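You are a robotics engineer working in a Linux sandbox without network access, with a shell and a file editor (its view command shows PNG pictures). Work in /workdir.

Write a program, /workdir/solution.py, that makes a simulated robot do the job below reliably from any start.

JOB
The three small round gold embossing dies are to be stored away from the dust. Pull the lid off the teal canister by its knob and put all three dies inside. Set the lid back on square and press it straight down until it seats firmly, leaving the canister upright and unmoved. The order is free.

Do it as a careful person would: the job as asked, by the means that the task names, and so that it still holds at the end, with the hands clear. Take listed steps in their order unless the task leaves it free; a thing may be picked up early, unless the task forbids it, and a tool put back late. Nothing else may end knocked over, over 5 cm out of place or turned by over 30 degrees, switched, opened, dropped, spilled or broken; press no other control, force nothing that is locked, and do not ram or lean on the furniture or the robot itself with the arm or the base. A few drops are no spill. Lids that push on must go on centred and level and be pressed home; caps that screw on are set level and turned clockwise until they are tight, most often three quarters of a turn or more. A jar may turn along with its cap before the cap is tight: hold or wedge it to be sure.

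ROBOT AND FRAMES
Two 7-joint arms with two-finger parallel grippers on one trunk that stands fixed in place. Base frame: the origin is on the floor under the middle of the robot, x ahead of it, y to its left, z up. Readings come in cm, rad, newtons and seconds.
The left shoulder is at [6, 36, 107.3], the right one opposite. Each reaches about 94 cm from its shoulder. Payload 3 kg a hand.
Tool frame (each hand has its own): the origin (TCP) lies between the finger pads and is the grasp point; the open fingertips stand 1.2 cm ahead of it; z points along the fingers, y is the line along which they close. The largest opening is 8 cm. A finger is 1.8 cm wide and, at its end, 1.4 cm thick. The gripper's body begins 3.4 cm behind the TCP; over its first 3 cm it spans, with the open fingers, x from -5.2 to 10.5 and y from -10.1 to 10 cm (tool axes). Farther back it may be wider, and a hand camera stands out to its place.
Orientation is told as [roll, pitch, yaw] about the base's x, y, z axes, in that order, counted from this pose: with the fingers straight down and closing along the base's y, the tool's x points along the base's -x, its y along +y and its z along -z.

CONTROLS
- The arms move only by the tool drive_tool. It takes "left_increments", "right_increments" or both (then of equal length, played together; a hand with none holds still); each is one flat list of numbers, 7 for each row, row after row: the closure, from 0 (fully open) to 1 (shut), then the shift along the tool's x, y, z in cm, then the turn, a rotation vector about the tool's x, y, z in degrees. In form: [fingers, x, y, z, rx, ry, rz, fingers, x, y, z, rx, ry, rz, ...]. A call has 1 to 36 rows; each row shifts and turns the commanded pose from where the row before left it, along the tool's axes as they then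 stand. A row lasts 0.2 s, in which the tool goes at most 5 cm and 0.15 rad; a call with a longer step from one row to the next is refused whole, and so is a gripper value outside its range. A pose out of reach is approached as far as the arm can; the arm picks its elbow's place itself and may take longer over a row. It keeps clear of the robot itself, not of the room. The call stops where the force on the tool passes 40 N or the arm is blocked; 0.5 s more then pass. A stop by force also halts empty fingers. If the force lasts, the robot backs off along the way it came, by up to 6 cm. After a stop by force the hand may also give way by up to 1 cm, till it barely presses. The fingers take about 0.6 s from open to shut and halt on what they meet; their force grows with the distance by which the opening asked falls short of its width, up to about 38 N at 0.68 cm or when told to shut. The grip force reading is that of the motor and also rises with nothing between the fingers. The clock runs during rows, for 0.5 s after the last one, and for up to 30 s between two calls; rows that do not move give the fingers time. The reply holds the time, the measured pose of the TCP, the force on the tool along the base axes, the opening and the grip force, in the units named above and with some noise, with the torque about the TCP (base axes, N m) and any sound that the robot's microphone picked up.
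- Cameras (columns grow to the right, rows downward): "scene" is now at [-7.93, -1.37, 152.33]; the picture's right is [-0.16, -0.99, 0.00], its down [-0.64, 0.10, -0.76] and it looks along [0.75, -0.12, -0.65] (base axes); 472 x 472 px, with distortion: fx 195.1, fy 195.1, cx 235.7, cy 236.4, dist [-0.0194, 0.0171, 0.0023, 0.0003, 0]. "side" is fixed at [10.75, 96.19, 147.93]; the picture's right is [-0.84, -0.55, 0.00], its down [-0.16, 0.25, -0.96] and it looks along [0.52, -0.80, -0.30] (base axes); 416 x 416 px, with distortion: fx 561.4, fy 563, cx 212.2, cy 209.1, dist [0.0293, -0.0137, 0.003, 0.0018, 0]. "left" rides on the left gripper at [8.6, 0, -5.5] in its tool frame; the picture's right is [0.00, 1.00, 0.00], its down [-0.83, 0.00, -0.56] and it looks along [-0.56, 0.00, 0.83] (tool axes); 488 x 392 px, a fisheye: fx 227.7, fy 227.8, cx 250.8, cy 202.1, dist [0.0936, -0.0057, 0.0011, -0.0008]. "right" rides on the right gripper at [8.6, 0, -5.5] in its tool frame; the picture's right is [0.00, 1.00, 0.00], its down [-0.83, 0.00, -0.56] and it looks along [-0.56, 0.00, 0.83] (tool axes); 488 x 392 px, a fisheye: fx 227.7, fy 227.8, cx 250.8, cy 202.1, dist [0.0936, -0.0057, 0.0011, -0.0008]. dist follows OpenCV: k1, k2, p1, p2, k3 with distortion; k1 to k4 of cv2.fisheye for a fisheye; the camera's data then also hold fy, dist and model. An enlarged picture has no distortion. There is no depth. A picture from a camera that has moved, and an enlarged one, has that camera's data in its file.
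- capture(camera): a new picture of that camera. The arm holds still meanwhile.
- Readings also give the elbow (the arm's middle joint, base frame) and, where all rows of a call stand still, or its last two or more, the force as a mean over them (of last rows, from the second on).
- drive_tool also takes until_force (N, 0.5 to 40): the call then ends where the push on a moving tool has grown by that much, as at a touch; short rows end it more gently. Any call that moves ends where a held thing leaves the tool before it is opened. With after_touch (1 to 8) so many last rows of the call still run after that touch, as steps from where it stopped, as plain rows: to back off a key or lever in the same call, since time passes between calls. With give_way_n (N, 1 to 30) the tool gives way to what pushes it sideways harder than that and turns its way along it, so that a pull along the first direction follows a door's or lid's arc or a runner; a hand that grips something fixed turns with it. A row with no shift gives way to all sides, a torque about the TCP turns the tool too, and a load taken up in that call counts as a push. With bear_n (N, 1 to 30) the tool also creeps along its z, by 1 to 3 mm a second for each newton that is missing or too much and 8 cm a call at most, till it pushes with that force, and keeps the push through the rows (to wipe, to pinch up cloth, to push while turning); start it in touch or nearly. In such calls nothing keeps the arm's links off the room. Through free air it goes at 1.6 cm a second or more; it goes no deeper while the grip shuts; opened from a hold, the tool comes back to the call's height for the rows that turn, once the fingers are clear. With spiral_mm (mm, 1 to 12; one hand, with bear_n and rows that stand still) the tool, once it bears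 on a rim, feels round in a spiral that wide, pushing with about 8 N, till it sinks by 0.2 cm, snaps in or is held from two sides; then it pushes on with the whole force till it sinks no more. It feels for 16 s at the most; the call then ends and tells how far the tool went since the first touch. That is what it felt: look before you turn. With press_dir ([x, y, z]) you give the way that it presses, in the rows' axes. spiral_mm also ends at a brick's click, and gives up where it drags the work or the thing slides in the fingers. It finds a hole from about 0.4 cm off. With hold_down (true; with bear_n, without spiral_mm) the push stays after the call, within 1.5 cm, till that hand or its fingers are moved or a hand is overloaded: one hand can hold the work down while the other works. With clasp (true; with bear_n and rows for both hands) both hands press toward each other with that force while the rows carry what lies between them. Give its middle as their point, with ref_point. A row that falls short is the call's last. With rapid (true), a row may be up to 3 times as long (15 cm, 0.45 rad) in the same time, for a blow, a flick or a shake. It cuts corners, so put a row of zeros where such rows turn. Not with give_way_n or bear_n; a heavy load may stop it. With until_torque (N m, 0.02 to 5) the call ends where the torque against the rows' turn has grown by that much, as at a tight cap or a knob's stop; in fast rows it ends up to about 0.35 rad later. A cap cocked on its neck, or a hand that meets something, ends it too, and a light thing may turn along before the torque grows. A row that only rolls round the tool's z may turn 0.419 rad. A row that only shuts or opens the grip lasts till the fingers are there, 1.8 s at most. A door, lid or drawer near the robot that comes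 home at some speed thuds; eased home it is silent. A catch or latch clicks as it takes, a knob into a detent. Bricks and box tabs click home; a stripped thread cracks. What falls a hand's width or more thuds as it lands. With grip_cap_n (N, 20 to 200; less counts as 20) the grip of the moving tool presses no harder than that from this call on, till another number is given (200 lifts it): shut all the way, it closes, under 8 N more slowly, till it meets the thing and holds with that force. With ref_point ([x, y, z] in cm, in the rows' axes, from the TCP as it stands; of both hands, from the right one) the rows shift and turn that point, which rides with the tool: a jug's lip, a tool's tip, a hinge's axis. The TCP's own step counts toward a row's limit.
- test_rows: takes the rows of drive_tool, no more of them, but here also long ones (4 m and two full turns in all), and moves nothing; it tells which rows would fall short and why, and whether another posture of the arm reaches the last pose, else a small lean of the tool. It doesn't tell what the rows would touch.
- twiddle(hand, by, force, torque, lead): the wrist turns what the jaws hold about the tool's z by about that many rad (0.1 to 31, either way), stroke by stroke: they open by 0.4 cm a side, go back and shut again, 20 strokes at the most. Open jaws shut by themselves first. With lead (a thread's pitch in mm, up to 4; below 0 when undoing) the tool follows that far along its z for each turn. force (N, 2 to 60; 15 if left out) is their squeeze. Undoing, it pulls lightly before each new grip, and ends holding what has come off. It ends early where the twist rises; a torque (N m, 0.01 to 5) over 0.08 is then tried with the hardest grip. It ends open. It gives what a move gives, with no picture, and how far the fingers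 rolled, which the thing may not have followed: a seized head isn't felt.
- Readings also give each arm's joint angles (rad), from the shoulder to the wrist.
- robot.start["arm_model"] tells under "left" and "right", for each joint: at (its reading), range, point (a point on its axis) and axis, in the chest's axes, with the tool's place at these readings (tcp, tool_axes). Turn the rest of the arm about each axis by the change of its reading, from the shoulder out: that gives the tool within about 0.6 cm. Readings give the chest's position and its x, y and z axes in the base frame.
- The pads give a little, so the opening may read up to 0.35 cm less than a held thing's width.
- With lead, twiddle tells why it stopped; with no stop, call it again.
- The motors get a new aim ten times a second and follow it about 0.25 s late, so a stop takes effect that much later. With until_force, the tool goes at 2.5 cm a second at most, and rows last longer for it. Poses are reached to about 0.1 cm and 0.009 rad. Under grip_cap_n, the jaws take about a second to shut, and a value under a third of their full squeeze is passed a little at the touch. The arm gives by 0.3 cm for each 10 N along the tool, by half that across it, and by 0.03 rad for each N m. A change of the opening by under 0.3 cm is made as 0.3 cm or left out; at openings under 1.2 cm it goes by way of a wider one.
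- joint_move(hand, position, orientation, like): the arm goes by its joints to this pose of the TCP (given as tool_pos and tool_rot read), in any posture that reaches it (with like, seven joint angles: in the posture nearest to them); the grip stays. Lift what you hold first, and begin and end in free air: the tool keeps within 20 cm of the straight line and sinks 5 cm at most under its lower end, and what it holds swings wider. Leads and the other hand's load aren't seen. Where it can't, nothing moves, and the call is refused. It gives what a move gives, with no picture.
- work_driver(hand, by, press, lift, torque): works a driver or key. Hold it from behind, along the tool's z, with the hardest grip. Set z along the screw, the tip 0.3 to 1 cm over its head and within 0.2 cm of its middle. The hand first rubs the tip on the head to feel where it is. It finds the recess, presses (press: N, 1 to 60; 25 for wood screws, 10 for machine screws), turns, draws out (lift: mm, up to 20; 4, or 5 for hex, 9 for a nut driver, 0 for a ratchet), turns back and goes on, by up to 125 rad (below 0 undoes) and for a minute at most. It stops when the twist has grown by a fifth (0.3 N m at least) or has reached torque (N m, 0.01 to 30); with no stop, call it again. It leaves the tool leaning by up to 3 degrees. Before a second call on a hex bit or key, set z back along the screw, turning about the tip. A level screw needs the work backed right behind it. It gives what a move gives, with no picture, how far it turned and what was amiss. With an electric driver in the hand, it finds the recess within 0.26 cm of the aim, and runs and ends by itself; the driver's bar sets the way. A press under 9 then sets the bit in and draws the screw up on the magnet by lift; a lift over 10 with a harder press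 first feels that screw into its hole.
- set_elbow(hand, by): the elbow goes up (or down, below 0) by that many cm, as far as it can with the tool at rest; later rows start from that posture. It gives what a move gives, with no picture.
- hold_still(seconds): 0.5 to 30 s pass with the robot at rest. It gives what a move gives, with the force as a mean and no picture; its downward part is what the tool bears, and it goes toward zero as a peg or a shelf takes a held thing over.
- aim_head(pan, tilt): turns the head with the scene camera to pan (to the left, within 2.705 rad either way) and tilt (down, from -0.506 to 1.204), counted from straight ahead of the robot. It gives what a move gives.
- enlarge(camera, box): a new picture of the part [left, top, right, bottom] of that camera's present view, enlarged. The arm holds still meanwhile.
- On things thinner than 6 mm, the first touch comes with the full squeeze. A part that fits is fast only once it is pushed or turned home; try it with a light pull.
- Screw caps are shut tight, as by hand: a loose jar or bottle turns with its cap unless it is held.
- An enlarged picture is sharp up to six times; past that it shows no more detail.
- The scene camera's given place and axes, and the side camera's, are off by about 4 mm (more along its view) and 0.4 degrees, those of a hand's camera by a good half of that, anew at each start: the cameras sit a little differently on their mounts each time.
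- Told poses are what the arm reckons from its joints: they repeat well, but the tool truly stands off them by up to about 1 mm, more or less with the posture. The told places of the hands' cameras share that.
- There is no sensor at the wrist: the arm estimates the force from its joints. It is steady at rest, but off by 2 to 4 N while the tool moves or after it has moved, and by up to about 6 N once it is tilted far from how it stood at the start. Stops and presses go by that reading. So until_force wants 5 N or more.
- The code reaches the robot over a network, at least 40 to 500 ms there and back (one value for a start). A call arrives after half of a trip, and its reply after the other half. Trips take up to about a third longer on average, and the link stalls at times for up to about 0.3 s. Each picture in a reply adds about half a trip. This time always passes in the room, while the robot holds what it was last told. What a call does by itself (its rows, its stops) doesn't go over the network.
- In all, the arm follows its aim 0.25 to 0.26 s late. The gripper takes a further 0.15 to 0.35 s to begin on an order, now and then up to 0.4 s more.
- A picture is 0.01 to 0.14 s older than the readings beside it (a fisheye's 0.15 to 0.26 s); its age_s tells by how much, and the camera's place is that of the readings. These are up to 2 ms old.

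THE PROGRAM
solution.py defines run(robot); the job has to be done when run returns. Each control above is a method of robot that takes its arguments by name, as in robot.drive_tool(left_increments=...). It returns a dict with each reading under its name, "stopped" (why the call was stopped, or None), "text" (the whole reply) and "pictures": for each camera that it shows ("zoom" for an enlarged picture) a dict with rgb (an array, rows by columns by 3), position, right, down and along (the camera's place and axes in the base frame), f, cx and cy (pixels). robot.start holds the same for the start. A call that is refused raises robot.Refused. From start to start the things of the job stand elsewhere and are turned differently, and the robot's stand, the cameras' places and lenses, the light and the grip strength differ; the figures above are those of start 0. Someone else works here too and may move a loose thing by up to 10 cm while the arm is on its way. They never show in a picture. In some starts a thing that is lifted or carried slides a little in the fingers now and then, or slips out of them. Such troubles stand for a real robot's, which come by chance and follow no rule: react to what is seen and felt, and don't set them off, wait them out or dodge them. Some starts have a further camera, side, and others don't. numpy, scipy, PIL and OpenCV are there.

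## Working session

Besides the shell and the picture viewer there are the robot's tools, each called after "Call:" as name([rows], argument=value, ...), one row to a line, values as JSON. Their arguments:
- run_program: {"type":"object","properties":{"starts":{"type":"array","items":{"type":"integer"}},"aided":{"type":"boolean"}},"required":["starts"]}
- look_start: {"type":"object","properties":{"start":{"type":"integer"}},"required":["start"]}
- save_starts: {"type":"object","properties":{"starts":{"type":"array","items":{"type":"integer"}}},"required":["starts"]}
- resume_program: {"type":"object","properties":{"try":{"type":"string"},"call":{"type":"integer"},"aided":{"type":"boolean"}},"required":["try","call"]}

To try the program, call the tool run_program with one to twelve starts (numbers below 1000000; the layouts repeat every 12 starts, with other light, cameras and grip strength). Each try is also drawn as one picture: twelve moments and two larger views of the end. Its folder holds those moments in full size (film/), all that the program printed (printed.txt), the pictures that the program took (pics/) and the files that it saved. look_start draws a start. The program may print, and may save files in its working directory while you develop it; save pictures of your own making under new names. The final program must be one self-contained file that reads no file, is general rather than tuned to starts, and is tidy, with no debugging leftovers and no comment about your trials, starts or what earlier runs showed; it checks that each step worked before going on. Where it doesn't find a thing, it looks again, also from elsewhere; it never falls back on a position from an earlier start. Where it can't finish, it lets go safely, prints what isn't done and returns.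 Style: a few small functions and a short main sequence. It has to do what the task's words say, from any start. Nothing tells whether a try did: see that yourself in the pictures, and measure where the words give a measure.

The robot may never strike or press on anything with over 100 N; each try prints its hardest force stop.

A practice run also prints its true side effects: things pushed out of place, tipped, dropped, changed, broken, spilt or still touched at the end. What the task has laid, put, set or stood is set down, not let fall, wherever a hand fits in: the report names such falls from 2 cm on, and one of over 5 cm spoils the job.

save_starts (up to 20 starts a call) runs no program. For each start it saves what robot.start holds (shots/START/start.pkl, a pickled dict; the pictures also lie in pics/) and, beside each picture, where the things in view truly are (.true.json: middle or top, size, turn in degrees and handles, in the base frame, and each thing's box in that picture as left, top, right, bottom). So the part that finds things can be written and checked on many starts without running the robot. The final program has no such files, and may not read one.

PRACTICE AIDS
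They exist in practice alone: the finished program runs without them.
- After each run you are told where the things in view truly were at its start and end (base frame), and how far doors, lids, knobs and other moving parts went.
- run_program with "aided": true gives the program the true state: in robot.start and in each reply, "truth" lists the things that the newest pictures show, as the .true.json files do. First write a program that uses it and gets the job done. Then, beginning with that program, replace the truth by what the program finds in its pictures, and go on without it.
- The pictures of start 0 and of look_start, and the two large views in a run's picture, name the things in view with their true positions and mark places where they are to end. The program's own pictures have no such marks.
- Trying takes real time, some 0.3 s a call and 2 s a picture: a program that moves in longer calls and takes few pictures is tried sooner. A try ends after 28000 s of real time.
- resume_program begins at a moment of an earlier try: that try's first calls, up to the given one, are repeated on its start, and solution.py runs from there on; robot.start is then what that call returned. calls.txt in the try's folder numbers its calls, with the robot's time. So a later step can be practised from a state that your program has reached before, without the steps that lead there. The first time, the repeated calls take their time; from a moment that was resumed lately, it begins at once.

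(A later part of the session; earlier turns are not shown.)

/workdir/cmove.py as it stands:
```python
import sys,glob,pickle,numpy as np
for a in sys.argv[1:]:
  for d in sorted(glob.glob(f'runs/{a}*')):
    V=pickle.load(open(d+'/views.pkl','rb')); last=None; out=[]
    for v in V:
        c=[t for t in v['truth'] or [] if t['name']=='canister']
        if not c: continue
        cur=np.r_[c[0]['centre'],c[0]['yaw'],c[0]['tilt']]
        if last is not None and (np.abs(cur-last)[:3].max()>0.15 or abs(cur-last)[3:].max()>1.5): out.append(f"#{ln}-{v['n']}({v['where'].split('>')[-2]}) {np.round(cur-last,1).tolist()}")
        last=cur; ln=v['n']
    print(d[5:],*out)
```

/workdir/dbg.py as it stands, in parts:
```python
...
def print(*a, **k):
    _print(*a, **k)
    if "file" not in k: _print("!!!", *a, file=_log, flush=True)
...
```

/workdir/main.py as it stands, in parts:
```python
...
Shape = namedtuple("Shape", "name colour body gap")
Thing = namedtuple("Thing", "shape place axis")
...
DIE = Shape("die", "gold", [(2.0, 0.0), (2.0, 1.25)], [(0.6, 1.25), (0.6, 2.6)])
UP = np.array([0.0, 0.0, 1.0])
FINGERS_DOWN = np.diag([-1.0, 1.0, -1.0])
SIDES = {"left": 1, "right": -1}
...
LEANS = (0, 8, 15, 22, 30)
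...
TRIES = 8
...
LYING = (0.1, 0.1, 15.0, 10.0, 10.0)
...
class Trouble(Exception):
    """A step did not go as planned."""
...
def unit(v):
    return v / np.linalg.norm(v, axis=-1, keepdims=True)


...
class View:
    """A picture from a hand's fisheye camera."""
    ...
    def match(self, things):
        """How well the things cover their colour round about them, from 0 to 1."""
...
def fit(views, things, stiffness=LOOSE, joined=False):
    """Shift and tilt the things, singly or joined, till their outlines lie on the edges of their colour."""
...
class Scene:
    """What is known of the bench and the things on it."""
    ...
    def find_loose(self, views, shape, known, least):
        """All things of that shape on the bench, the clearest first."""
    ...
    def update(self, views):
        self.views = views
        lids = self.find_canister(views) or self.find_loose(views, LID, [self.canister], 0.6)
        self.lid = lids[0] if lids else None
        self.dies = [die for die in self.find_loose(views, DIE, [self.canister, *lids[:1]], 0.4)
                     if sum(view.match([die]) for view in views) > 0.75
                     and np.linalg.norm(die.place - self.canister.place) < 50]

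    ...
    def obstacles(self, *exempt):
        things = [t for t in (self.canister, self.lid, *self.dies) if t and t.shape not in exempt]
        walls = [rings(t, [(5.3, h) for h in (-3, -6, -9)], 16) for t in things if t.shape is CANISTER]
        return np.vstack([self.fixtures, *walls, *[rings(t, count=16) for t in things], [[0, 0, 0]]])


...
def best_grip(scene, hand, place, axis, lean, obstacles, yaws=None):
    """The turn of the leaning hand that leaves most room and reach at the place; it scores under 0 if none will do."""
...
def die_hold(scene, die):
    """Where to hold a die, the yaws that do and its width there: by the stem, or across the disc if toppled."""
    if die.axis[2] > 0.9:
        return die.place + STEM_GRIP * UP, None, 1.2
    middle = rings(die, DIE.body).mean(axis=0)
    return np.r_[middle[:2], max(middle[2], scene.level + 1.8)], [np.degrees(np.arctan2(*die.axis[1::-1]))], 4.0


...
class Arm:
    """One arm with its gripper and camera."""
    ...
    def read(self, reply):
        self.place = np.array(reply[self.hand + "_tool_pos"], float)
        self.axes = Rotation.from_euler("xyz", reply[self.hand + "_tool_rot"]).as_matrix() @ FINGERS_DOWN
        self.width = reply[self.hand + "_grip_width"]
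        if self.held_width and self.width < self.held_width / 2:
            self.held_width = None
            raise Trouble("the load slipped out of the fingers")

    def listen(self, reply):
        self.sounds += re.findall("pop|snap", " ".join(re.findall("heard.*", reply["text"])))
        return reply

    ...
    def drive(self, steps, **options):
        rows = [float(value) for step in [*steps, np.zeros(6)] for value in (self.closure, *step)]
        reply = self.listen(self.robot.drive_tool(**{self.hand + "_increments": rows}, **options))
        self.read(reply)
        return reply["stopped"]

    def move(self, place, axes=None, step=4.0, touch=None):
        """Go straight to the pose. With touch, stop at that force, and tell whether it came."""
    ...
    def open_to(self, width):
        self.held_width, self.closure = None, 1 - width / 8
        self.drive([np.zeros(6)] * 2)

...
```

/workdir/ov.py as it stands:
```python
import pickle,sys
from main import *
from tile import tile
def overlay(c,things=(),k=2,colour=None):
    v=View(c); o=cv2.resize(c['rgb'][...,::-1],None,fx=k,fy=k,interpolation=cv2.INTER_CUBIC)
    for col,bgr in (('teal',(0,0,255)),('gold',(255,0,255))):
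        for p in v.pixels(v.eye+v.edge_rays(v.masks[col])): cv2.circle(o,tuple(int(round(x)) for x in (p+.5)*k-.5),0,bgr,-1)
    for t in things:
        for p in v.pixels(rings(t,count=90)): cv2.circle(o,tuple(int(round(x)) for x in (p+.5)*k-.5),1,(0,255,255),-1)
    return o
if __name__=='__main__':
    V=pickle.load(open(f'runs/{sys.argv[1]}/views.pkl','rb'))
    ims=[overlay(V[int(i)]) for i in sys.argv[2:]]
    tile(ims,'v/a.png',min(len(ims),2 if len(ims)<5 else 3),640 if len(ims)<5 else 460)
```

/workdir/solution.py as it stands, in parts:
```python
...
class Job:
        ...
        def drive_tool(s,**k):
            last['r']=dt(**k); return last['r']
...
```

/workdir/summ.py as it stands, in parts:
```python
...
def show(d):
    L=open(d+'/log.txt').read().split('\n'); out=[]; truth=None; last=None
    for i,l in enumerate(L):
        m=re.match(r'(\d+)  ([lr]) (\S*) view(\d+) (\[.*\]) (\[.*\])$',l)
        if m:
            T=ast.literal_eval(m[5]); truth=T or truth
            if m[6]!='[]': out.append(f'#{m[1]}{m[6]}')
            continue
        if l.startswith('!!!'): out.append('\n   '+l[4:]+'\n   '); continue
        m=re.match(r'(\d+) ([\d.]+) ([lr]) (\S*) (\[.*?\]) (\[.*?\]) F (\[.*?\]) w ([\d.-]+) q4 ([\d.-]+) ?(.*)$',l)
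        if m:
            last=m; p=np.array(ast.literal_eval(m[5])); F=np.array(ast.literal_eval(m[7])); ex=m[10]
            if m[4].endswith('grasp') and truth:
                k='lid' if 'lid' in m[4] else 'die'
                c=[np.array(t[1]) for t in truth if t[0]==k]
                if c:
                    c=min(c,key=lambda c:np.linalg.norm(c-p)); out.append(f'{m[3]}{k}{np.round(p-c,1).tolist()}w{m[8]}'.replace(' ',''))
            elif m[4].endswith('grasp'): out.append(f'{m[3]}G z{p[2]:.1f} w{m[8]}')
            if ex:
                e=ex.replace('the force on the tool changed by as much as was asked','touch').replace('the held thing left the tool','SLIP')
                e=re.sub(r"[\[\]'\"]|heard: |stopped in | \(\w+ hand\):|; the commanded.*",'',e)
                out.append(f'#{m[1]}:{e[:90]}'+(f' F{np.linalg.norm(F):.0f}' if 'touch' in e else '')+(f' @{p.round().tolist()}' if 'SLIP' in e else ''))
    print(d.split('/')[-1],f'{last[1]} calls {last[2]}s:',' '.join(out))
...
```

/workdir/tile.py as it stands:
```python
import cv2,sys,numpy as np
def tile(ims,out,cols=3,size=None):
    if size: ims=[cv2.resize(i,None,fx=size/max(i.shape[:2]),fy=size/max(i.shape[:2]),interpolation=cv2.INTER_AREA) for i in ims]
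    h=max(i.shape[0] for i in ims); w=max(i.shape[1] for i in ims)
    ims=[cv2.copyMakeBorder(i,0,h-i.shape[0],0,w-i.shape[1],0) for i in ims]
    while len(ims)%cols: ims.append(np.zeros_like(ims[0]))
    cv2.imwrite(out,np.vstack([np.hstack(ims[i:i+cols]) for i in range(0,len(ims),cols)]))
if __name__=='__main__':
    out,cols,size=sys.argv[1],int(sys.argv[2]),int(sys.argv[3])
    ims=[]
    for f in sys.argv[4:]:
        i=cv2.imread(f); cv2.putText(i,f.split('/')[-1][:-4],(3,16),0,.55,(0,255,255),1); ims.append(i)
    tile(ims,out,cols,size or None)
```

```bash
cd /workdir && cat > t12.py <<'E'
import pickle,glob,re,sys
import main
from main import *
np.set_printoptions(precision=2,suppress=True,linewidth=200)
cases=[]
for d in sorted(glob.glob('runs/01[56]_*')):
    V=pickle.load(open(d+'/views.pkl','rb'))
    for v in V:
        if v['where'].endswith('store_die>_lk>look'):
            view=View(v); ds=[np.array(t['centre'])-[0,0,1.3] for t in v['truth'] if t['name']=='embossing die' and t['tilt']==0 and t['centre'][2]<91.5]
            if not ds: continue
            p=max(ds,key=lambda p:unit(p-view.eye)@view.axes[2]); 
            cases.append((view,p,np.linalg.norm(p-view.eye)))
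print(len(cases))
for r,h,sr,sh in ((2,1.25,.6,2.6),(1.94,1.25,.6,2.6),(1.94,1.1,.6,2.6),(1.97,1.1,.6,2.6),(2,1.0,.6,2.6)):
    S=Shape('die','gold',[(r,0),(r,h)],[(sr,h),(sr,sh)])
    for near in (1,0):
        E=[];M=[]
        for view,p,dist in cases:
            if (dist<18)==near:
                t,=fit([view],[Thing(S,p+[.1,.1,-.1],UP)],LYING); e=t.place-p; f=unit((p-view.eye)*[1,1,0]); E.append([e@f,np.cross(f,e)[2],e[2]]); M.append(view.match([t]))
        print(r,h,'near' if near else 'far',len(E),np.mean(E,0),np.std(E,0),np.round(np.mean(M),3))
E
python3 t12.py
```

```text
84
2 1.25 near 40 [ 0.29 -0.02 -0.4 ] [0.06 0.05 0.05] 0.911
2 1.25 far 44 [ 0.08 -0.08 -0.21] [0.12 0.07 0.03] 0.868
1.94 1.25 near 40 [ 0.1  -0.02 -0.19] [0.06 0.05 0.05] 0.907
1.94 1.25 far 44 [ 0.03 -0.08 -0.14] [0.1  0.07 0.03] 0.893
1.94 1.1 near 40 [ 0.02 -0.02 -0.01] [0.06 0.04 0.05] 0.905
1.94 1.1 far 44 [ 0.04 -0.08 -0.1 ] [0.1  0.07 0.03] 0.897
1.97 1.1 near 40 [ 0.12 -0.02 -0.12] [0.05 0.05 0.05] 0.909
1.97 1.1 far 44 [ 0.07 -0.08 -0.15] [0.1  0.07 0.02] 0.894
2 1.0 near 40 [ 0.17 -0.02 -0.11] [0.05 0.05 0.05] 0.909
2 1.0 far 44 [ 0.1  -0.08 -0.17] [0.11 0.07 0.03] 0.889
```

```bash
cd /workdir && cat > ed.py <<'E'
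class Ed:
    def __init__(s,f='main.py'): s.f=f; s.t=open(f).read()
    def __call__(s,a,b):
        assert s.t.count(a)==1,(s.t.count(a),a)
        s.t=s.t.replace(a,b)
    def span(s,a,b,new):
        i=s.t.index(a); j=s.t.index(b,i) if b else len(s.t); s.t=s.t[:i]+new+s.t[j:]
    def save(s): open(s.f,'w').write(s.t)
E
python3 - <<'E'
from ed import Ed
r=Ed()
r('[(2.0, 0.0), (2.0, 1.25)], [(0.6, 1.25), (0.6, 2.6)])','[(1.94, 0.0), (1.94, 1.1)], [(0.6, 1.1), (0.6, 2.6)])')
r('STEM_GRIP = 2.8','STEM_GRIP = 2.75')
r('arm.move(place, axes, step=0.2, touch=8)\n        arm.grasp','arm.move(place, axes, step=0.12, touch=8)\n        arm.grasp')
r.span('        shift, turn = (place - self.place) @ self.axes','    def open_to','''        for _ in range(2):
            shift, turn = (place - self.place) @ self.axes, Rotation.from_matrix(self.axes.T @ axes).as_rotvec()
            count = min(int(max(np.linalg.norm(shift) / step, np.linalg.norm(turn) / 0.12)) + 1, 35)
            steps = [np.r_[Rotation.from_rotvec(-turn * i / count).apply(shift), np.degrees(turn)] / count
                     for i in range(count)]
            if touch:
                return bool(self.drive(steps, until_force=touch))
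            if self.drive(steps):
                raise Trouble("the arm met something")
            if np.linalg.norm(place - self.place) < 0.6:
                return False
        raise Trouble("the arm did not get there")

''')
r.span('        for force in (8, 20, 34):','        arm.open_to(4.5)\n        arm.move(arm.place - 8','''        arm.move(seat - 2.2 * axis, axes, step=0.12, touch=self.press)
        self.press = min(self.press + 6, 30)
''')
r('        self.stored = 0\n','        self.stored = 0\n        self.press = 12\n')
r('offset[1] / 200','offset[1] / 120')
r.save()
E
cat > drop.py <<'E'

# ---- practice harness: open the jaws somewhere on a carry
_move = Arm.move
_state = {"n": 0, "rng": None}
def _mv(self, place, axes=None, step=4.0, touch=None):
    if _state["rng"] is None:
        _state["rng"] = np.random.default_rng(int(abs(self.robot.start["left_tool_pos"][0] * 1e4 + self.robot.start["pictures"]["left"]["f"] * 1e3)) + SEED)
    rng = _state["rng"]
    kind = self.held_width and ("lid" if 1.6 < self.held_width < 2.5 else "die")
    if kind in DROPS and DROPS[kind] > 0 and not touch and np.linalg.norm((place - self.place)[:2]) > 8 and self.place[2] > 108 and place[2] > 108 and rng.random() < 0.8:
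        DROPS[kind] -= 1
        axes = self.axes if axes is None else axes
        f = rng.uniform(0.1, 0.95)
        shift, turn = (place - self.place) @ self.axes, Rotation.from_matrix(self.axes.T @ axes).as_rotvec()
        count = min(int(max(np.linalg.norm(shift) / step, np.linalg.norm(turn) / 0.12)) + 1, 35)
        steps = [np.r_[Rotation.from_rotvec(-turn * i / count).apply(shift), np.degrees(turn)] / count for i in range(count)]
        k = int(f * count); k0 = max(k - 1, 0)
        rows = [float(v) for i, s in enumerate(steps[:k + 2] + [np.zeros(6)] * 3) for v in (1.0 if i < k0 else 0.4, *s)]
        self.held_width = None; self.closure = 0.4
        self.read(self.listen(self.robot.drive_tool(**{self.hand + "_increments": rows})))
        raise Trouble(f"DROPPED {kind} f={f:.2f} at {self.place.round()}")
    return _move(self, place, axes, step, touch)
Arm.move = _mv
E
cat > mk.sh <<'E'
#!/bin/bash
# mk.sh [lid drops] [die drops] [seed]
if [ -z "$1" ]; then cat main.py dbg.py > solution.py; else (cat main.py dbg.py drop.py; echo "DROPS={'lid':$1,'die':$2}; SEED=${3:-0}; TRIES=14") > solution.py; fi
python3 -c "import solution"; rm -f log.txt
E
chmod +x mk.sh; ./mk.sh 2 4
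python3 - <<'E'
from ed import Ed
r=Ed('summ.py')
r("            if m[6]!='[]'","""            if pend and 'survey' in m[3] and m[2]=='r':
                pend=False; out.append('{'+' '.join(f"{t[0]}{np.round(t[1]).astype(int).tolist()}/{t[2]}".replace(' ','') for t in truth if t[0]!='ter')+'}')
            if m[6]!='[]'""")
r("out.append('\\n   '+l[4:]+'\\n   '); continue","out.append('\\n   '+l[4:]+' ::'); pend=True; continue")
r("truth=None; last=None","truth=None; last=None; pend=False")
r.save()
E
```

```text
(no output)
```

Call:
run_program(starts=[36,44,46,47], aided=true)

```text
start 36: the program ran to its end; ended at 605 s after 260 calls; force stops 0; side effects: tag was pushed out of place; tag was pushed out of place; tag was pushed out of place; picture: runs/019_start36/film.png
truly, at the start (base frame, cm): canister middle [82.2, -1.8, 97.3], turned -90.0 degrees; embossing die middle [87.5, 20.9, 91.3], turned -124.0 degrees; embossing die middle [68.6, -6.1, 91.3], turned 124.0 degrees; embossing die middle [74.9, 16.5, 91.3], turned 125.0 degrees; lid middle [81.3, -1.8, 104.8], turned -90.0 degrees
truly, at the end (base frame, cm): canister middle [82.2, -1.7, 97.3], turned -90.0 degrees; embossing die middle [87.5, 20.9, 91.3], turned -124.0 degrees; embossing die middle [80.3, -1.7, 92.0], turned 108.0 degrees; embossing die middle [72.9, 2.1, 91.3], turned 117.0 degrees; lid middle [66.9, -40.7, 92.2], turned 45.0 degrees; blank tag middle [67.1, -35.5, 90.1], turned -94.0 degrees; blank tag middle [65.2, -44.2, 90.4], turned -92.0 degrees; blank tag middle [68.0, -27.0, 90.4], turned -92.0 degrees; blank tag middle [68.0, -27.0, 90.1], turned -87.0 degrees; blank tag middle [67.5, -44.1, 90.1], turned -88.0 degrees; blank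 tag middle [66.4, -49.3, 90.4], turned -91.0 degrees; blank tag middle [67.9, -49.1, 90.1], turned -88.0 degrees; gift card board middle [76.0, 33.0, 91.0], turned -95.0 degrees; gift card board middle [76.0, 33.0, 90.7], turned -90.0 degrees; gift card board middle [76.0, 32.7, 90.4], turned -87.0 degrees; gift card board middle [76.0, 32.8, 90.1], turned -86.0 degrees
truly, parts that move: hot embosser lever turns from 0 (shut) to 90 (open) degrees: -0 at the start, -0 to -0 on the way, -0 at the end; hot embosser ram slides from -2 (shut) to 41 (open) mm: -0 at the start, -0 to -0 on the way, -0 at the end; hot embosser switch turns from 0 (shut) to 48 (open) degrees: -0 at the start, -0 to -0 on the way, -0 at the end; top grey drawer cabinet drawer slides from 0 (shut) to 315 (open) mm: 0 at the start, 0 to 0 on the way, 0 at the end; tag punch ram slides from -2 (shut) to 23 (open) mm: -0 at the start, -0 to -0 on the way, -0 at the end; tag punch lever turns from 0 (shut) to 70 (open) degrees: -0 at the start, -0 to -0 on the way, -0 at the end; second grey drawer cabinet drawer slides from 0 (shut) to 315 (open) mm: 0 at the start, 0 to 0 on the way, 0 at the end; top blue drawer cabinet drawer slides from 0 (shut) to 315 (open) mm: 0 at the start, 0 to 0 on the way, 0 at the end
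open_canister: DROPPED lid f=0.27 at [ 79. -12. 112.]
store_dies: the die is not where it was
store_dies: DROPPED die f=0.86 at [ 77.  -0. 112.]
store_dies: DROPPED die f=0.70 at [ 77.  -0. 112.]
store_dies: DROPPED die f=0.28 at [ 74.   1. 112.]
store_dies: no hand has the room and reach for a die
store_dies: no hand has the room and reach for a die
store_dies: no hand has the room and reach for a die
store_dies: no hand has the room and reach for a die
store_dies: no hand has the room and reach for a die
store_dies: no hand has the room and reach for a die
store_dies: no hand has the room and reach for a die
store_dies: no hand has the room and reach for a die
store_dies: no hand has the room and reach for a die
store_dies: no hand has the room and reach for a die
close_canister: the fingers missed
close_canister: the fingers missed
close_canister: the fingers missed
close_canister: the fingers missed
close_canister: the fingers missed
close_canister: the fingers missed
close_canister: the fingers missed
close_canister: the fingers missed
close_canister: the fingers missed
close_canister: the fingers missed
close_canister: the fingers missed
close_canister: the fingers missed
close_canister: the fingers missed
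close_canister: the fingers missed
Not done: only 1 of 3 dies are known to be in the canister.
Not done: the lid was not pressed home.

start 44: the program ran to its end; ended at 258 s after 126 calls; force stops 0; side effects: die on the floor; picture: runs/019_start44/film.png
truly, at the start (base frame, cm): canister middle [77.2, -16.8, 97.3], turned -90.0 degrees; embossing die middle [69.4, -3.8, 91.3], turned -173.0 degrees; embossing die middle [57.6, -23.7, 91.3], turned 94.0 degrees; embossing die middle [61.9, -11.3, 91.3], turned -63.0 degrees; lid middle [76.3, -16.8, 104.8], turned -90.0 degrees; hot embosser lever middle [93.4, -17.2, 119.3], turned to -0.0 degrees (shut 0.0, open 90.0); blank tag middle [63.0, -42.0, 90.4], turned -92.0 degrees
truly, at the end (base frame, cm): canister middle [77.3, -16.5, 97.3], turned -89.0 degrees; embossing die middle [71.8, -9.9, 91.3], turned -143.0 degrees; embossing die middle [56.2, 37.2, 2.0], turned -129.0 degrees; embossing die middle [75.0, -16.5, 91.9], turned -39.0 degrees; lid middle [76.4, -16.5, 104.7], turned -94.0 degrees; blank tag middle [63.0, -42.0, 90.4], turned -92.0 degrees; blank tag middle [63.0, -42.0, 90.1], turned -87.0 degrees; blank tag middle [63.0, -48.8, 90.4], turned -91.0 degrees; blank tag middle [63.0, -48.8, 90.1], turned -92.0 degrees; gift card board middle [71.0, 18.0, 91.0], turned -95.0 degrees; gift card board middle [71.0, 17.9, 90.7], turned -90.0 degrees; blank tag middle [63.0, -55.6, 90.4], turned -89.0 degrees; blank tag middle [63.0, -55.6, 90.1], turned -93.0 degrees; gift card board middle [71.0, 17.7, 90.4], turned -87.0 degrees; gift card board middle [71.0, 17.8, 90.1], turned -86.0 degrees
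truly, parts that move: hot embosser lever turns from 0 (shut) to 90 (open) degrees: -0 at the start, -0 to -0 on the way, -0 at the end; moisture meter on button slides from 0 (shut) to 4 (open) mm: -0 at the start, -0 to -0 on the way, -0 at the end; hot embosser ram slides from -2 (shut) to 41 (open) mm: -0 at the start, -0 to -0 on the way, -0 at the end; hot embosser switch turns from 0 (shut) to 48 (open) degrees: -0 at the start, -0 to -0 on the way, -0 at the end; top grey drawer cabinet drawer slides from 0 (shut) to 315 (open) mm: 0 at the start, 0 to 0 on the way, 0 at the end; tag punch ram slides from -2 (shut) to 23 (open) mm: -0 at the start, -0 to -0 on the way, -0 at the end; tag punch lever turns from 0 (shut) to 70 (open) degrees: -0 at the start, -0 to -0 on the way, -0 at the end; second grey drawer cabinet drawer slides from 0 (shut) to 315 (open) mm: 0 at the start, 0 to 0 on the way, 0 at the end
open_canister: DROPPED lid f=0.75 at [ 78. -40. 112.]
store_dies: the die is not where it was
store_dies: DROPPED die f=0.35 at [ 70. -22. 112.]
store_dies: DROPPED die f=0.49 at [ 73. -12. 112.]
store_dies: DROPPED die f=0.51 at [ 75. -17. 112.]
store_dies: no hand has the room and reach for a die
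store_dies: no hand has the room and reach for a die
store_dies: no hand has the room and reach for a die
store_dies: no hand has the room and reach for a die
store_dies: no hand has the room and reach for a die
store_dies: no hand has the room and reach for a die
store_dies: no hand has the room and reach for a die
store_dies: no hand has the room and reach for a die
store_dies: no hand has the room and reach for a die
store_dies: no hand has the room and reach for a die
Not done: only 1 of 3 dies are known to be in the canister.

start 46: the program ran to its end; ended at 280 s after 151 calls; force stops 0; side effects: canister/cap was dropped, not set down; picture: runs/019_start46/film.png
truly, at the start (base frame, cm): canister middle [72.2, 3.2, 97.3], turned -90.0 degrees; embossing die middle [67.0, 16.7, 91.3], turned 147.0 degrees; embossing die middle [53.9, -12.5, 91.3], turned -40.0 degrees; embossing die middle [61.1, 7.9, 91.3], turned 15.0 degrees; lid middle [71.3, 3.2, 104.8], turned -90.0 degrees; gift card board middle [66.0, 38.0, 91.0], turned -95.0 degrees; gift card board middle [66.0, 38.0, 90.7], turned -90.0 degrees; gift card board middle [66.0, 37.7, 90.4], turned -87.0 degrees; gift card board middle [66.0, 37.8, 90.1], turned -86.0 degrees
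truly, at the end (base frame, cm): canister middle [71.0, 4.8, 96.7], turned -84.0 degrees; embossing die middle [68.2, 3.8, 91.7], turned 165.0 degrees; embossing die middle [66.4, -2.1, 91.3], turned -47.0 degrees; embossing die middle [71.9, 5.9, 91.7], turned 35.0 degrees; blank tag middle [58.0, -35.6, 90.4], turned -89.0 degrees; blank tag middle [58.0, -35.6, 90.1], turned -93.0 degrees; blank tag middle [58.0, -28.8, 90.4], turned -91.0 degrees; blank tag middle [58.0, -28.8, 90.1], turned -92.0 degrees; blank tag middle [58.0, -42.4, 90.4], turned -91.0 degrees; tag punch lever middle [84.8, -45.2, 112.2], turned to -0.0 degrees (shut 0.0, open 70.0); blank tag middle [58.0, -42.4, 90.1], turned -87.0 degrees; gift card board middle [66.0, 38.0, 91.0], turned -95.0 degrees; gift card board middle [66.0, 38.0, 90.7], turned -90.0 degrees; blank tag middle [58.0, -22.0, 90.4], turned -92.0 degrees; blank tag middle [58.0, -22.0, 90.1], turned -87.0 degrees; gift card board middle [66.0, 37.7, 90.4], turned -87.0 degrees
truly, parts that move: tag punch lever turns from 0 (shut) to 70 (open) degrees: -0 at the start, -0 to -0 on the way, -0 at the end; tag punch ram slides from -2 (shut) to 23 (open) mm: -0 at the start, -0 to -0 on the way, -0 at the end; hot embosser lever turns from 0 (shut) to 90 (open) degrees: -0 at the start, -0 to -0 on the way, -0 at the end; hot embosser ram slides from -2 (shut) to 41 (open) mm: -0 at the start, -0 to -0 on the way, -0 at the end; hot embosser switch turns from 0 (shut) to 48 (open) degrees: -0 at the start, -0 to -0 on the way, -0 at the end; top grey drawer cabinet drawer slides from 0 (shut) to 315 (open) mm: 0 at the start, 0 to 0 on the way, 0 at the end; second grey drawer cabinet drawer slides from 0 (shut) to 315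 (open) mm: 0 at the start, 0 to 0 on the way, 0 at the end; top blue drawer cabinet drawer slides from 0 (shut) to 315 (open) mm: 0 at the start, 0 to 0 on the way, 0 at the end
open_canister: DROPPED lid f=0.85 at [ 72. -16. 112.]
store_dies: the die is not where it was
store_dies: DROPPED die f=0.81 at [ 70.   3. 112.]
store_dies: the load slipped out of the fingers
store_dies: DROPPED die f=0.91 at [ 70.   3. 112.]
store_dies: DROPPED die f=0.50 at [ 67.   5. 112.]
store_dies: the load slipped out of the fingers
store_dies: DROPPED die f=0.84 at [ 70.   3. 112.]
store_dies: no hand has the room and reach for a die
store_dies: no hand has the room and reach for a die
store_dies: no hand has the room and reach for a die
store_dies: no hand has the room and reach for a die
store_dies: no hand has the room and reach for a die
store_dies: no hand has the room and reach for a die
store_dies: no hand has the room and reach for a die
close_canister: DROPPED lid f=0.56 at [ 70.   1. 112.]
Not done: only 0 of 3 dies are known to be in the canister.

start 47: the program ran to its end; ended at 233 s after 139 calls; force stops 0; side effects: none; picture: runs/019_start47/film.png
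truly, at the start (base frame, cm): canister middle [82.2, -6.8, 97.3], turned -90.0 degrees; embossing die middle [75.5, 18.1, 91.3], turned -69.0 degrees; embossing die middle [70.1, -12.8, 91.3], turned 95.0 degrees; embossing die middle [62.2, 8.5, 91.3], turned 171.0 degrees; gift card board middle [76.0, 28.0, 91.0], turned -95.0 degrees; gift card board middle [76.0, 28.0, 90.7], turned -90.0 degrees; lid middle [81.3, -6.8, 104.8], turned -90.0 degrees; gift card board middle [76.0, 27.7, 90.4], turned -87.0 degrees; gift card board middle [76.0, 27.8, 90.1], turned -86.0 degrees; blank tag middle [68.0, -32.0, 90.4], turned -92.0 degrees; blank tag middle [68.0, -32.0, 90.1], turned -87.0 degrees
truly, at the end (base frame, cm): canister middle [82.1, -6.8, 97.3], turned -90.0 degrees; embossing die middle [79.8, -7.1, 91.9], turned -30.0 degrees; embossing die middle [74.3, -9.6, 91.3], turned 60.0 degrees; embossing die middle [70.3, -1.7, 91.3], turned -52.0 degrees; blank tag middle [68.0, -32.0, 90.4], turned -92.0 degrees; blank tag middle [68.0, -32.0, 90.1], turned -87.0 degrees; blank tag middle [68.0, -38.8, 90.4], turned -91.0 degrees; blank tag middle [68.0, -38.8, 90.1], turned -92.0 degrees; blank tag middle [68.0, -45.6, 90.4], turned -89.0 degrees; blank tag middle [68.0, -45.6, 90.1], turned -93.0 degrees; gift card board middle [76.0, 28.0, 91.0], turned -95.0 degrees; gift card board middle [76.0, 28.0, 90.7], turned -90.0 degrees; blank tag middle [68.0, -52.4, 90.4], turned -91.0 degrees; gift card board middle [76.0, 27.7, 90.4], turned -87.0 degrees; blank tag middle [68.0, -52.4, 90.1], turned -87.0 degrees; gift card board middle [76.0, 27.8, 90.1], turned -86.0 degrees
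truly, parts that move: hot embosser lever turns from 0 (shut) to 90 (open) degrees: -0 at the start, -0 to -0 on the way, -0 at the end; hot embosser ram slides from -2 (shut) to 41 (open) mm: -0 at the start, -0 to -0 on the way, -0 at the end; hot embosser switch turns from 0 (shut) to 48 (open) degrees: -0 at the start, -0 to -0 on the way, -0 at the end; top grey drawer cabinet drawer slides from 0 (shut) to 315 (open) mm: 0 at the start, 0 to 0 on the way, 0 at the end; tag punch ram slides from -2 (shut) to 23 (open) mm: -0 at the start, -0 to -0 on the way, -0 at the end; tag punch lever turns from 0 (shut) to 70 (open) degrees: -0 at the start, -0 to -0 on the way, -0 at the end; top blue drawer cabinet drawer slides from 0 (shut) to 315 (open) mm: 0 at the start, 0 to 0 on the way, 0 at the end; second blue drawer cabinet drawer slides from 0 (shut) to 315 (open) mm: 0 at the start, 0 to 0 on the way, 0 at the end
open_canister: DROPPED lid f=0.82 at [ 80. -28. 113.]
store_dies: DROPPED die f=0.63 at [ 75.  -5. 112.]
store_dies: DROPPED die f=0.59 at [ 78.  -8. 112.]
store_dies: DROPPED die f=0.48 at [ 76.   3. 112.]
store_dies: the load slipped out of the fingers
store_dies: DROPPED die f=0.13 at [ 72.  -3. 112.]
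store_dies: no hand has the room and reach for a die
store_dies: no hand has the room and reach for a die
store_dies: no hand has the room and reach for a die
store_dies: no hand has the room and reach for a die
store_dies: no hand has the room and reach for a die
store_dies: no hand has the room and reach for a die
store_dies: no hand has the room and reach for a die
store_dies: no hand has the room and reach for a die
store_dies: no hand has the room and reach for a die
Not done: only 1 of 3 dies are known to be in the canister.
```

```bash
cd /workdir && python3 summ.py 019; python3 cmove.py 019
```

```text
019_start36 260 calls 604.7s: rlid[-0.2,0.0,1.9]w1.96 #17:pop #20:thud 
   open_canister: DROPPED lid f=0.27 at [ 79. -12. 112.] :: {die[88,21,91]/0 die[69,-6,91]/0 die[75,16,91]/0 lid[66,-39,92]/154} rdie[-0.1,0.0,1.4]w1.13 #39:thud 
   store_dies: the die is not where it was :: {die[88,21,91]/0 die[80,-2,92]/7 die[72,12,91]/0 lid[66,-39,92]/154} ldie[0.1,0.1,1.5]w1.11 #61:thud 
   store_dies: DROPPED die f=0.86 at [ 77.  -0. 112.] :: {die[88,21,91]/0 die[80,-2,92]/7 die[61,9,91]/0 lid[66,-39,92]/154} ldie[0.1,0.2,1.4]w1.13 #73:thud 
   store_dies: DROPPED die f=0.70 at [ 77.  -0. 112.] :: {die[88,21,91]/0 die[80,-2,92]/7 die[74,1,91]/0 lid[66,-39,92]/154} ldie[0.2,-0.1,1.5]w1.13 #85:thud 
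   store_dies: DROPPED die f=0.28 at [ 74.   1. 112.] :: {die[88,21,91]/0 die[80,-2,92]/7 die[73,2,91]/135 lid[66,-39,92]/154} 
   store_dies: no hand has the room and reach for a die :: {die[88,21,91]/0 die[80,-2,92]/7 die[73,2,91]/135 lid[66,-39,92]/154} 
   store_dies: no hand has the room and reach for a die :: {die[88,21,91]/0 die[80,-2,92]/7 die[73,2,91]/135 lid[66,-39,92]/154} 
   store_dies: no hand has the room and reach for a die :: {die[88,21,91]/0 die[80,-2,92]/7 die[73,2,91]/135 lid[66,-39,92]/154} 
   store_dies: no hand has the room and reach for a die :: {die[88,21,91]/0 die[80,-2,92]/7 die[73,2,91]/135 lid[66,-39,92]/154} 
   store_dies: no hand has the room and reach for a die :: {die[88,21,91]/0 die[80,-2,92]/7 die[73,2,91]/135 lid[66,-39,92]/154} 
   store_dies: no hand has the room and reach for a die :: {die[88,21,91]/0 die[80,-2,92]/7 die[73,2,91]/135 lid[66,-39,92]/154} 
   store_dies: no hand has the room and reach for a die :: {die[88,21,91]/0 die[80,-2,92]/7 die[73,2,91]/135 lid[66,-39,92]/154} 
   store_dies: no hand has the room and reach for a die :: {die[88,21,91]/0 die[80,-2,92]/7 die[73,2,91]/135 lid[66,-39,92]/154} 
   store_dies: no hand has the room and reach for a die :: {die[88,21,91]/0 die[80,-2,92]/7 die[73,2,91]/135 lid[66,-39,92]/154} 
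   store_dies: no hand has the room and reach for a die :: {die[88,21,91]/0 die[80,-2,92]/7 die[73,2,91]/135 lid[66,-39,92]/154} rlid[0.4,-0.4,2.4]w0.0 
   close_canister: the fingers missed :: {die[88,21,91]/0 die[80,-2,92]/7 die[73,2,91]/135 lid[66,-39,92]/164} rlid[0.8,0.1,2.0]w0.0 
   close_canister: the fingers missed :: {die[88,21,91]/0 die[80,-2,92]/7 die[73,2,91]/135 lid[67,-40,92]/180} rlid[1.6,-0.9,2.9]w0.0 
   close_canister: the fingers missed :: {die[88,21,91]/0 die[80,-2,92]/7 die[73,2,91]/135 lid[67,-40,92]/180} rlid[1.7,-1.1,2.7]w0.0 
   close_canister: the fingers missed :: {die[88,21,91]/0 die[80,-2,92]/7 die[73,2,91]/135 lid[67,-40,92]/180} rlid[1.4,-0.7,2.9]w0.0 
   close_canister: the fingers missed :: {die[88,21,91]/0 die[80,-2,92]/7 die[73,2,91]/135 lid[67,-40,92]/180} rlid[1.7,-1.1,3.1]w0.0 
   close_canister: the fingers missed :: {die[88,21,91]/0 die[80,-2,92]/7 die[73,2,91]/135 lid[67,-40,92]/180} rlid[1.6,-0.9,2.8]w0.0 
   close_canister: the fingers missed :: {die[88,21,91]/0 die[80,-2,92]/7 die[73,2,91]/135 lid[67,-40,92]/180} rlid[1.6,-1.0,2.7]w0.0 
   close_canister: the fingers missed :: {die[88,21,91]/0 die[80,-2,92]/7 die[73,2,91]/135 lid[67,-40,92]/180} rlid[1.8,-1.0,2.8]w0.0 
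   close_canister: the fingers missed :: {die[88,21,91]/0 die[80,-2,92]/7 die[73,2,91]/135 lid[67,-40,92]/180} rlid[1.7,-1.0,2.8]w0.0 
   close_canister: the fingers missed :: {die[88,21,91]/0 die[80,-2,92]/7 die[73,2,91]/135 lid[67,-40,92]/180} rlid[1.5,-0.9,2.9]w0.0 
   close_canister: the fingers missed :: {die[88,21,91]/0 die[80,-2,92]/7 die[73,2,91]/135 lid[67,-40,92]/180} rlid[1.7,-1.0,2.7]w0.0 
   close_canister: the fingers missed :: {die[88,21,91]/0 die[80,-2,92]/7 die[73,2,91]/135 lid[67,-40,92]/180} rlid[1.6,-1.0,2.6]w0.0 
   close_canister: the fingers missed :: {die[88,21,91]/0 die[80,-2,92]/7 die[73,2,91]/135 lid[67,-41,92]/180} rlid[1.7,-1.0,2.7]w0.0 
   close_canister: the fingers missed :: 
   Not done: only 1 of 3 dies are known to be in the canister. :: 
   Not done: the lid was not pressed home. ::
019_start44 126 calls 257.8s: rlid[-0.3,0.1,2.0]w1.92 #16:pop #20:thud 
   open_canister: DROPPED lid f=0.75 at [ 78. -40. 112.] :: {die[69,-4,91]/0 die[58,-24,91]/0 die[62,-11,91]/0 lid[77,-37,92]/0} 
   store_dies: the die is not where it was :: {die[69,-4,91]/0 die[63,-30,91]/0 die[62,-11,91]/0 lid[77,-37,92]/0} rdie[-0.0,0.0,1.4]w1.11 #43:thud 
   store_dies: DROPPED die f=0.35 at [ 70. -22. 112.] :: {die[69,-4,91]/0 die[68,-24,92]/90 die[62,-11,91]/0 lid[77,-37,92]/0} rdie[-0.0,0.1,1.4]w1.14 rdie[0.0,-0.1,1.4]w1.14 #73:thud 
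   store_dies: DROPPED die f=0.49 at [ 73. -12. 112.] :: {die[72,-10,91]/0 die[68,-24,92]/90 die[75,-17,92]/7 lid[77,-37,92]/0} rdie[0.9,0.2,0.0]w3.93 #85:thud, thud 
   store_dies: DROPPED die f=0.51 at [ 75. -17. 112.] :: {die[72,-10,91]/0 die[56,37,2]/90 die[75,-17,92]/7 lid[77,-37,92]/0} 
   store_dies: no hand has the room and reach for a die :: {die[72,-10,91]/0 die[56,37,2]/90 die[75,-17,92]/7 lid[77,-37,92]/0} 
   store_dies: no hand has the room and reach for a die :: {die[72,-10,91]/0 die[56,37,2]/90 die[75,-17,92]/7 lid[77,-37,92]/0} 
   store_dies: no hand has the room and reach for a die :: {die[72,-10,91]/0 die[56,37,2]/90 die[75,-17,92]/7 lid[77,-37,92]/0} 
   store_dies: no hand has the room and reach for a die :: {die[72,-10,91]/0 die[56,37,2]/90 die[75,-17,92]/7 lid[77,-37,92]/0} 
   store_dies: no hand has the room and reach for a die :: {die[72,-10,91]/0 die[56,37,2]/90 die[75,-17,92]/7 lid[77,-37,92]/0} 
   store_dies: no hand has the room and reach for a die :: {die[72,-10,91]/0 die[56,37,2]/90 die[75,-17,92]/7 lid[77,-37,92]/0} 
   store_dies: no hand has the room and reach for a die :: {die[72,-10,91]/0 die[56,37,2]/90 die[75,-17,92]/7 lid[77,-37,92]/0} 
   store_dies: no hand has the room and reach for a die :: {die[72,-10,91]/0 die[56,37,2]/90 die[75,-17,92]/7 lid[77,-37,92]/0} 
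   store_dies: no hand has the room and reach for a die :: {die[72,-10,91]/0 die[56,37,2]/90 die[75,-17,92]/7 lid[77,-37,92]/0} 
   store_dies: no hand has the room and reach for a die :: {die[72,-10,91]/0 die[56,37,2]/90 die[75,-17,92]/7 lid[77,-37,92]/0} rlid[-0.0,0.2,1.9]w1.92 #122:row 24 touch F3 #123:snap 
   Not done: only 1 of 3 dies are known to be in the canister. ::
019_start46 151 calls 279.6s: rlid[-0.3,0.1,1.8]w1.98 #16:pop #20:thud 
   open_canister: DROPPED lid f=0.85 at [ 72. -16. 112.] :: {die[67,17,91]/0 die[54,-12,91]/0 die[61,8,91]/0} 
   store_dies: the die is not where it was :: {die[67,17,91]/0 die[59,-16,91]/0 die[61,8,91]/0} rdie[0.0,0.1,1.5]w1.15 #43:thud 
   store_dies: DROPPED die f=0.81 at [ 70.   3. 112.] :: {die[67,17,91]/0 die[66,-2,91]/0 die[61,8,91]/0} ldie[0.0,-0.1,1.3]w1.15 #54:row 3 SLIP @[66.0, 18.0, 101.0] 
   store_dies: the load slipped out of the fingers :: {die[67,17,91]/0 die[66,-2,91]/0 die[61,8,91]/0} ldie[0.2,-0.3,1.5]w1.15 #67:thud 
   store_dies: DROPPED die f=0.91 at [ 70.   3. 112.] :: {die[70,3,92]/7 die[66,-2,91]/0 die[61,8,91]/0} ldie[-0.1,-0.1,1.4]w1.15 #79:thud 
   store_dies: DROPPED die f=0.50 at [ 67.   5. 112.] :: {die[70,3,92]/7 die[66,-2,91]/0 die[64,9,91]/0} ldie[-0.1,-0.1,1.4]w1.15 #90:row 4 SLIP @[61.0, 12.0, 105.0] 
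   store_dies: the load slipped out of the fingers :: {die[70,3,92]/7 die[66,-2,91]/0 die[62,11,91]/0} ldie[0.2,0.0,1.4]w1.15 #103:thud 
   store_dies: DROPPED die f=0.84 at [ 70.   3. 112.] :: {die[68,4,92]/0 die[66,-2,91]/0 die[72,6,92]/135} 
   store_dies: no hand has the room and reach for a die :: {die[68,4,92]/0 die[66,-2,91]/0 die[72,6,92]/135} 
   store_dies: no hand has the room and reach for a die :: {die[68,4,92]/0 die[66,-2,91]/0 die[72,6,92]/135} 
   store_dies: no hand has the room and reach for a die :: {die[68,4,92]/0 die[66,-2,91]/0 die[72,6,92]/135} 
   store_dies: no hand has the room and reach for a die :: {die[68,4,92]/0 die[66,-2,91]/0 die[72,6,92]/135} 
   store_dies: no hand has the room and reach for a die :: {die[68,4,92]/0 die[66,-2,91]/0 die[72,6,92]/135} 
   store_dies: no hand has the room and reach for a die :: {die[68,4,92]/0 die[66,-2,91]/0 die[72,6,92]/135} 
   store_dies: no hand has the room and reach for a die :: {die[68,4,92]/0 die[66,-2,91]/0 die[72,6,92]/135} rlid[0.2,0.2,1.8]w2.02 
   close_canister: DROPPED lid f=0.56 at [ 70.   1. 112.] :: {die[68,4,92]/0 die[66,-2,91]/0 die[72,6,92]/135} rlid[0.2,0.1,1.3]w2.0 #147:snap, row 25 touch F1 
   Not done: only 0 of 3 dies are known to be in the canister. ::
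019_start47 139 calls 233.2s: rlid[-0.2,0.2,2.0]w1.94 #17:pop #20:thud 
   open_canister: DROPPED lid f=0.82 at [ 80. -28. 113.] :: {die[76,18,91]/0 die[70,-13,91]/0 die[62,8,91]/0} rdie[0.0,0.1,1.5]w1.12 
   store_dies: DROPPED die f=0.63 at [ 75.  -5. 112.] :: {die[76,18,91]/0 die[70,-13,91]/0 die[72,-2,91]/0} rdie[0.1,0.0,1.5]w1.12 #46:thud 
   store_dies: DROPPED die f=0.59 at [ 78.  -8. 112.] :: {die[76,18,91]/0 die[74,-10,91]/0 die[72,-2,91]/0} ldie[-0.1,0.0,1.4]w1.12 #58:thud 
   store_dies: DROPPED die f=0.48 at [ 76.   3. 112.] :: {die[76,7,91]/0 die[74,-10,91]/0 die[72,-2,91]/0} ldie[-0.1,-0.1,1.5]w1.1 #69:row 4 SLIP @[75.0, 8.0, 105.0] 
   store_dies: the load slipped out of the fingers :: {die[76,8,91]/0 die[74,-10,91]/0 die[72,-2,91]/0} ldie[0.0,0.0,1.4]w1.1 #87:thud rdie[0.0,-0.0,1.5]w1.12 #100:thud 
   store_dies: DROPPED die f=0.13 at [ 72.  -3. 112.] :: {die[80,-7,92]/7 die[74,-10,91]/0 die[70,-2,91]/135} 
   store_dies: no hand has the room and reach for a die :: {die[80,-7,92]/7 die[74,-10,91]/0 die[70,-2,91]/135} 
   store_dies: no hand has the room and reach for a die :: {die[80,-7,92]/7 die[74,-10,91]/0 die[70,-2,91]/135} 
   store_dies: no hand has the room and reach for a die :: {die[80,-7,92]/7 die[74,-10,91]/0 die[70,-2,91]/135} 
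   store_dies: no hand has the room and reach for a die :: {die[80,-7,92]/7 die[74,-10,91]/0 die[70,-2,91]/135} 
   store_dies: no hand has the room and reach for a die :: {die[80,-7,92]/7 die[74,-10,91]/0 die[70,-2,91]/135} 
   store_dies: no hand has the room and reach for a die :: {die[80,-7,92]/7 die[74,-10,91]/0 die[70,-2,91]/135} 
   store_dies: no hand has the room and reach for a die :: {die[80,-7,92]/7 die[74,-10,91]/0 die[70,-2,91]/135} 
   store_dies: no hand has the room and reach for a die :: {die[80,-7,92]/7 die[74,-10,91]/0 die[70,-2,91]/135} 
   store_dies: no hand has the room and reach for a die :: {die[80,-7,92]/7 die[74,-10,91]/0 die[70,-2,91]/135} rlid[0.1,0.1,1.9]w1.94 #135:snap, row 25 touch F2 
   Not done: only 1 of 3 dies are known to be in the canister. ::
019_start36
019_start44 #59-63(_lk) [0.0, 0.3, 0.0, 1.0, 0.0]
019_start46 #63-69(_lk) [-0.3, -0.1, 0.0, 2.0, 0.0] #99-105(_lk) [-0.8, 1.6, -0.6, 4.0, -7.0]
019_start47
```

```bash
cd /workdir && cat > off.py <<'E'
import pickle,sys
from main import *
from ov import overlay
from tile import tile
np.set_printoptions(precision=1,suppress=True,linewidth=200)
def g(x):
    e=Rotation.from_matrix(x.axes@FINGERS_DOWN).as_euler('xyz',degrees=True); return f"{x.hand[0]} y{e[2]:.0f} l{-e[1]:.0f} s{x.score:.1f}"
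def load(run):
    V=pickle.load(open(f'runs/{run}/views.pkl','rb'))
    sc=Scene([(View(V[0]),View(V[2])),(View(V[1]),View(V[3]))]); return V,sc
def at(V,n): return [i for i,v in enumerate(V) if v['n']>=n][0]
E
cat > t13.py <<'E'
from off import *
ims=[]
for run,n in (('019_start36',87),('019_start47',102)):
    V,sc=load(run); i=at(V,n); vs=[View(V[i]),View(V[i+1])]; sc.update(vs)
    print(run,V[i]['where'],sc.canister.place,sc.lid and sc.lid.place,[(d.place,[round(v.match([d]),2) for v in vs]) for d in sc.dies])
    print('  all',[(d.place,[round(v.match([d]),2) for v in vs]) for d in sc.find_loose(vs,DIE,[sc.canister,sc.lid],.2)])
    for d in sc.dies:
        for h in SIDES: print('   ',d.place,[g(best_grip(sc,h,die_hold(sc,d)[0],UP,l,sc.obstacles())) for l in LEANS])
    for k in (0,1): ims.append(overlay(V[i+k],[sc.lid,*sc.dies],k=3)[150:850,100:1400])
tile(ims,'v/a.png',2,900)
E
python3 t13.py
```

```text
019_start36 store_dies>survey>look_from>_lk>look [ 81.5  -1.8 104.2] [ 67.2 -40.   91.4] [(array([87.9, 21. , 89.9]), [np.float64(0.75), np.float64(0.82)])]
  all [(array([87.9, 21. , 89.9]), [np.float64(0.75), np.float64(0.82)]), (array([108.8,  -4.7,  89.9]), [np.float64(0.61), np.float64(0.0)]), (array([124.1,  61.4,  89.9]), [np.float64(0.53), np.float64(0.0)]), (array([70.7, 61.5, 89.9]), [np.float64(0.41), np.float64(0.0)]), (array([54.9,  7.3, 89.9]), [np.float64(0.0), np.float64(0.38)]), (array([52.4, 73.2, 89.9]), [np.float64(0.36), np.float64(0.0)]), (array([52.2, 57.8, 89.9]), [np.float64(0.35), np.float64(0.0)]), (array([51.6, 14.9, 89.9]), [np.float64(0.0), np.float64(0.27)]), (array([ 97.4, 106.4,  89.9]), [np.float64(0.25), np.float64(0.0)]), (array([73.2,  2.8, 89.9]), [np.float64(0.1), np.float64(0.22)])]
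    [87.9 21.  89.9] ['l y0 l-0 s-100.0', 'l y0 l-0 s-100.0', 'l y-40 l15 s-18.4', 'l y-55 l22 s-16.0', 'l y-55 l30 s-14.2']
    [87.9 21.  89.9] ['r y0 l-0 s-100.0', 'r y0 l-0 s-100.0', 'r y0 l-0 s-100.0', 'r y0 l-0 s-100.0', 'r y0 l-0 s-100.0']
019_start47 store_dies>survey>look_from>_lk>look [ 81.   -7.  104.2] [ 79.3 -22.   91.3] [(array([74.1, -9.7, 90. ]), [np.float64(0.74), np.float64(0.87)])]
  all [(array([74.1, -9.7, 90. ]), [np.float64(0.74), np.float64(0.87)]), (array([108.3, -11.2,  90. ]), [np.float64(0.61), np.float64(0.0)]), (array([72.2, -0.7, 90. ]), [np.float64(0.15), np.float64(0.6)]), (array([  95.7, -123.9,   90. ]), [np.float64(0.0), np.float64(0.58)]), (array([124.6,  56.1,  90. ]), [np.float64(0.56), np.float64(0.0)]), (array([100.,  55.,  90.]), [np.float64(0.21), np.float64(0.38)]), (array([54.2,  3.9, 90. ]), [np.float64(0.0), np.float64(0.36)]), (array([72.7, -4.2, 90. ]), [np.float64(0.34), np.float64(0.06)]), (array([51.3, 12.4, 90. ]), [np.float64(0.0), np.float64(0.33)]), (array([55.4, 47.5, 90. ]), [np.float64(0.32), np.float64(0.0)]), (array([59.4, 85.3, 90. ]), [np.float64(0.28), np.float64(0.0)])]
    [74.1 -9.7 90. ] ['l y0 l-0 s-100.0', 'l y0 l-0 s-100.0', 'l y-4 l15 s-15.9', 'l y11 l22 s-14.5', 'l y11 l30 s-14.5']
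    [74.1 -9.7 90. ] ['r y21 l-0 s-15.4', 'r y21 l8 s-14.0', 'r y21 l15 s-13.7', 'r y21 l22 s-13.6', 'r y21 l30 s-13.6']
```

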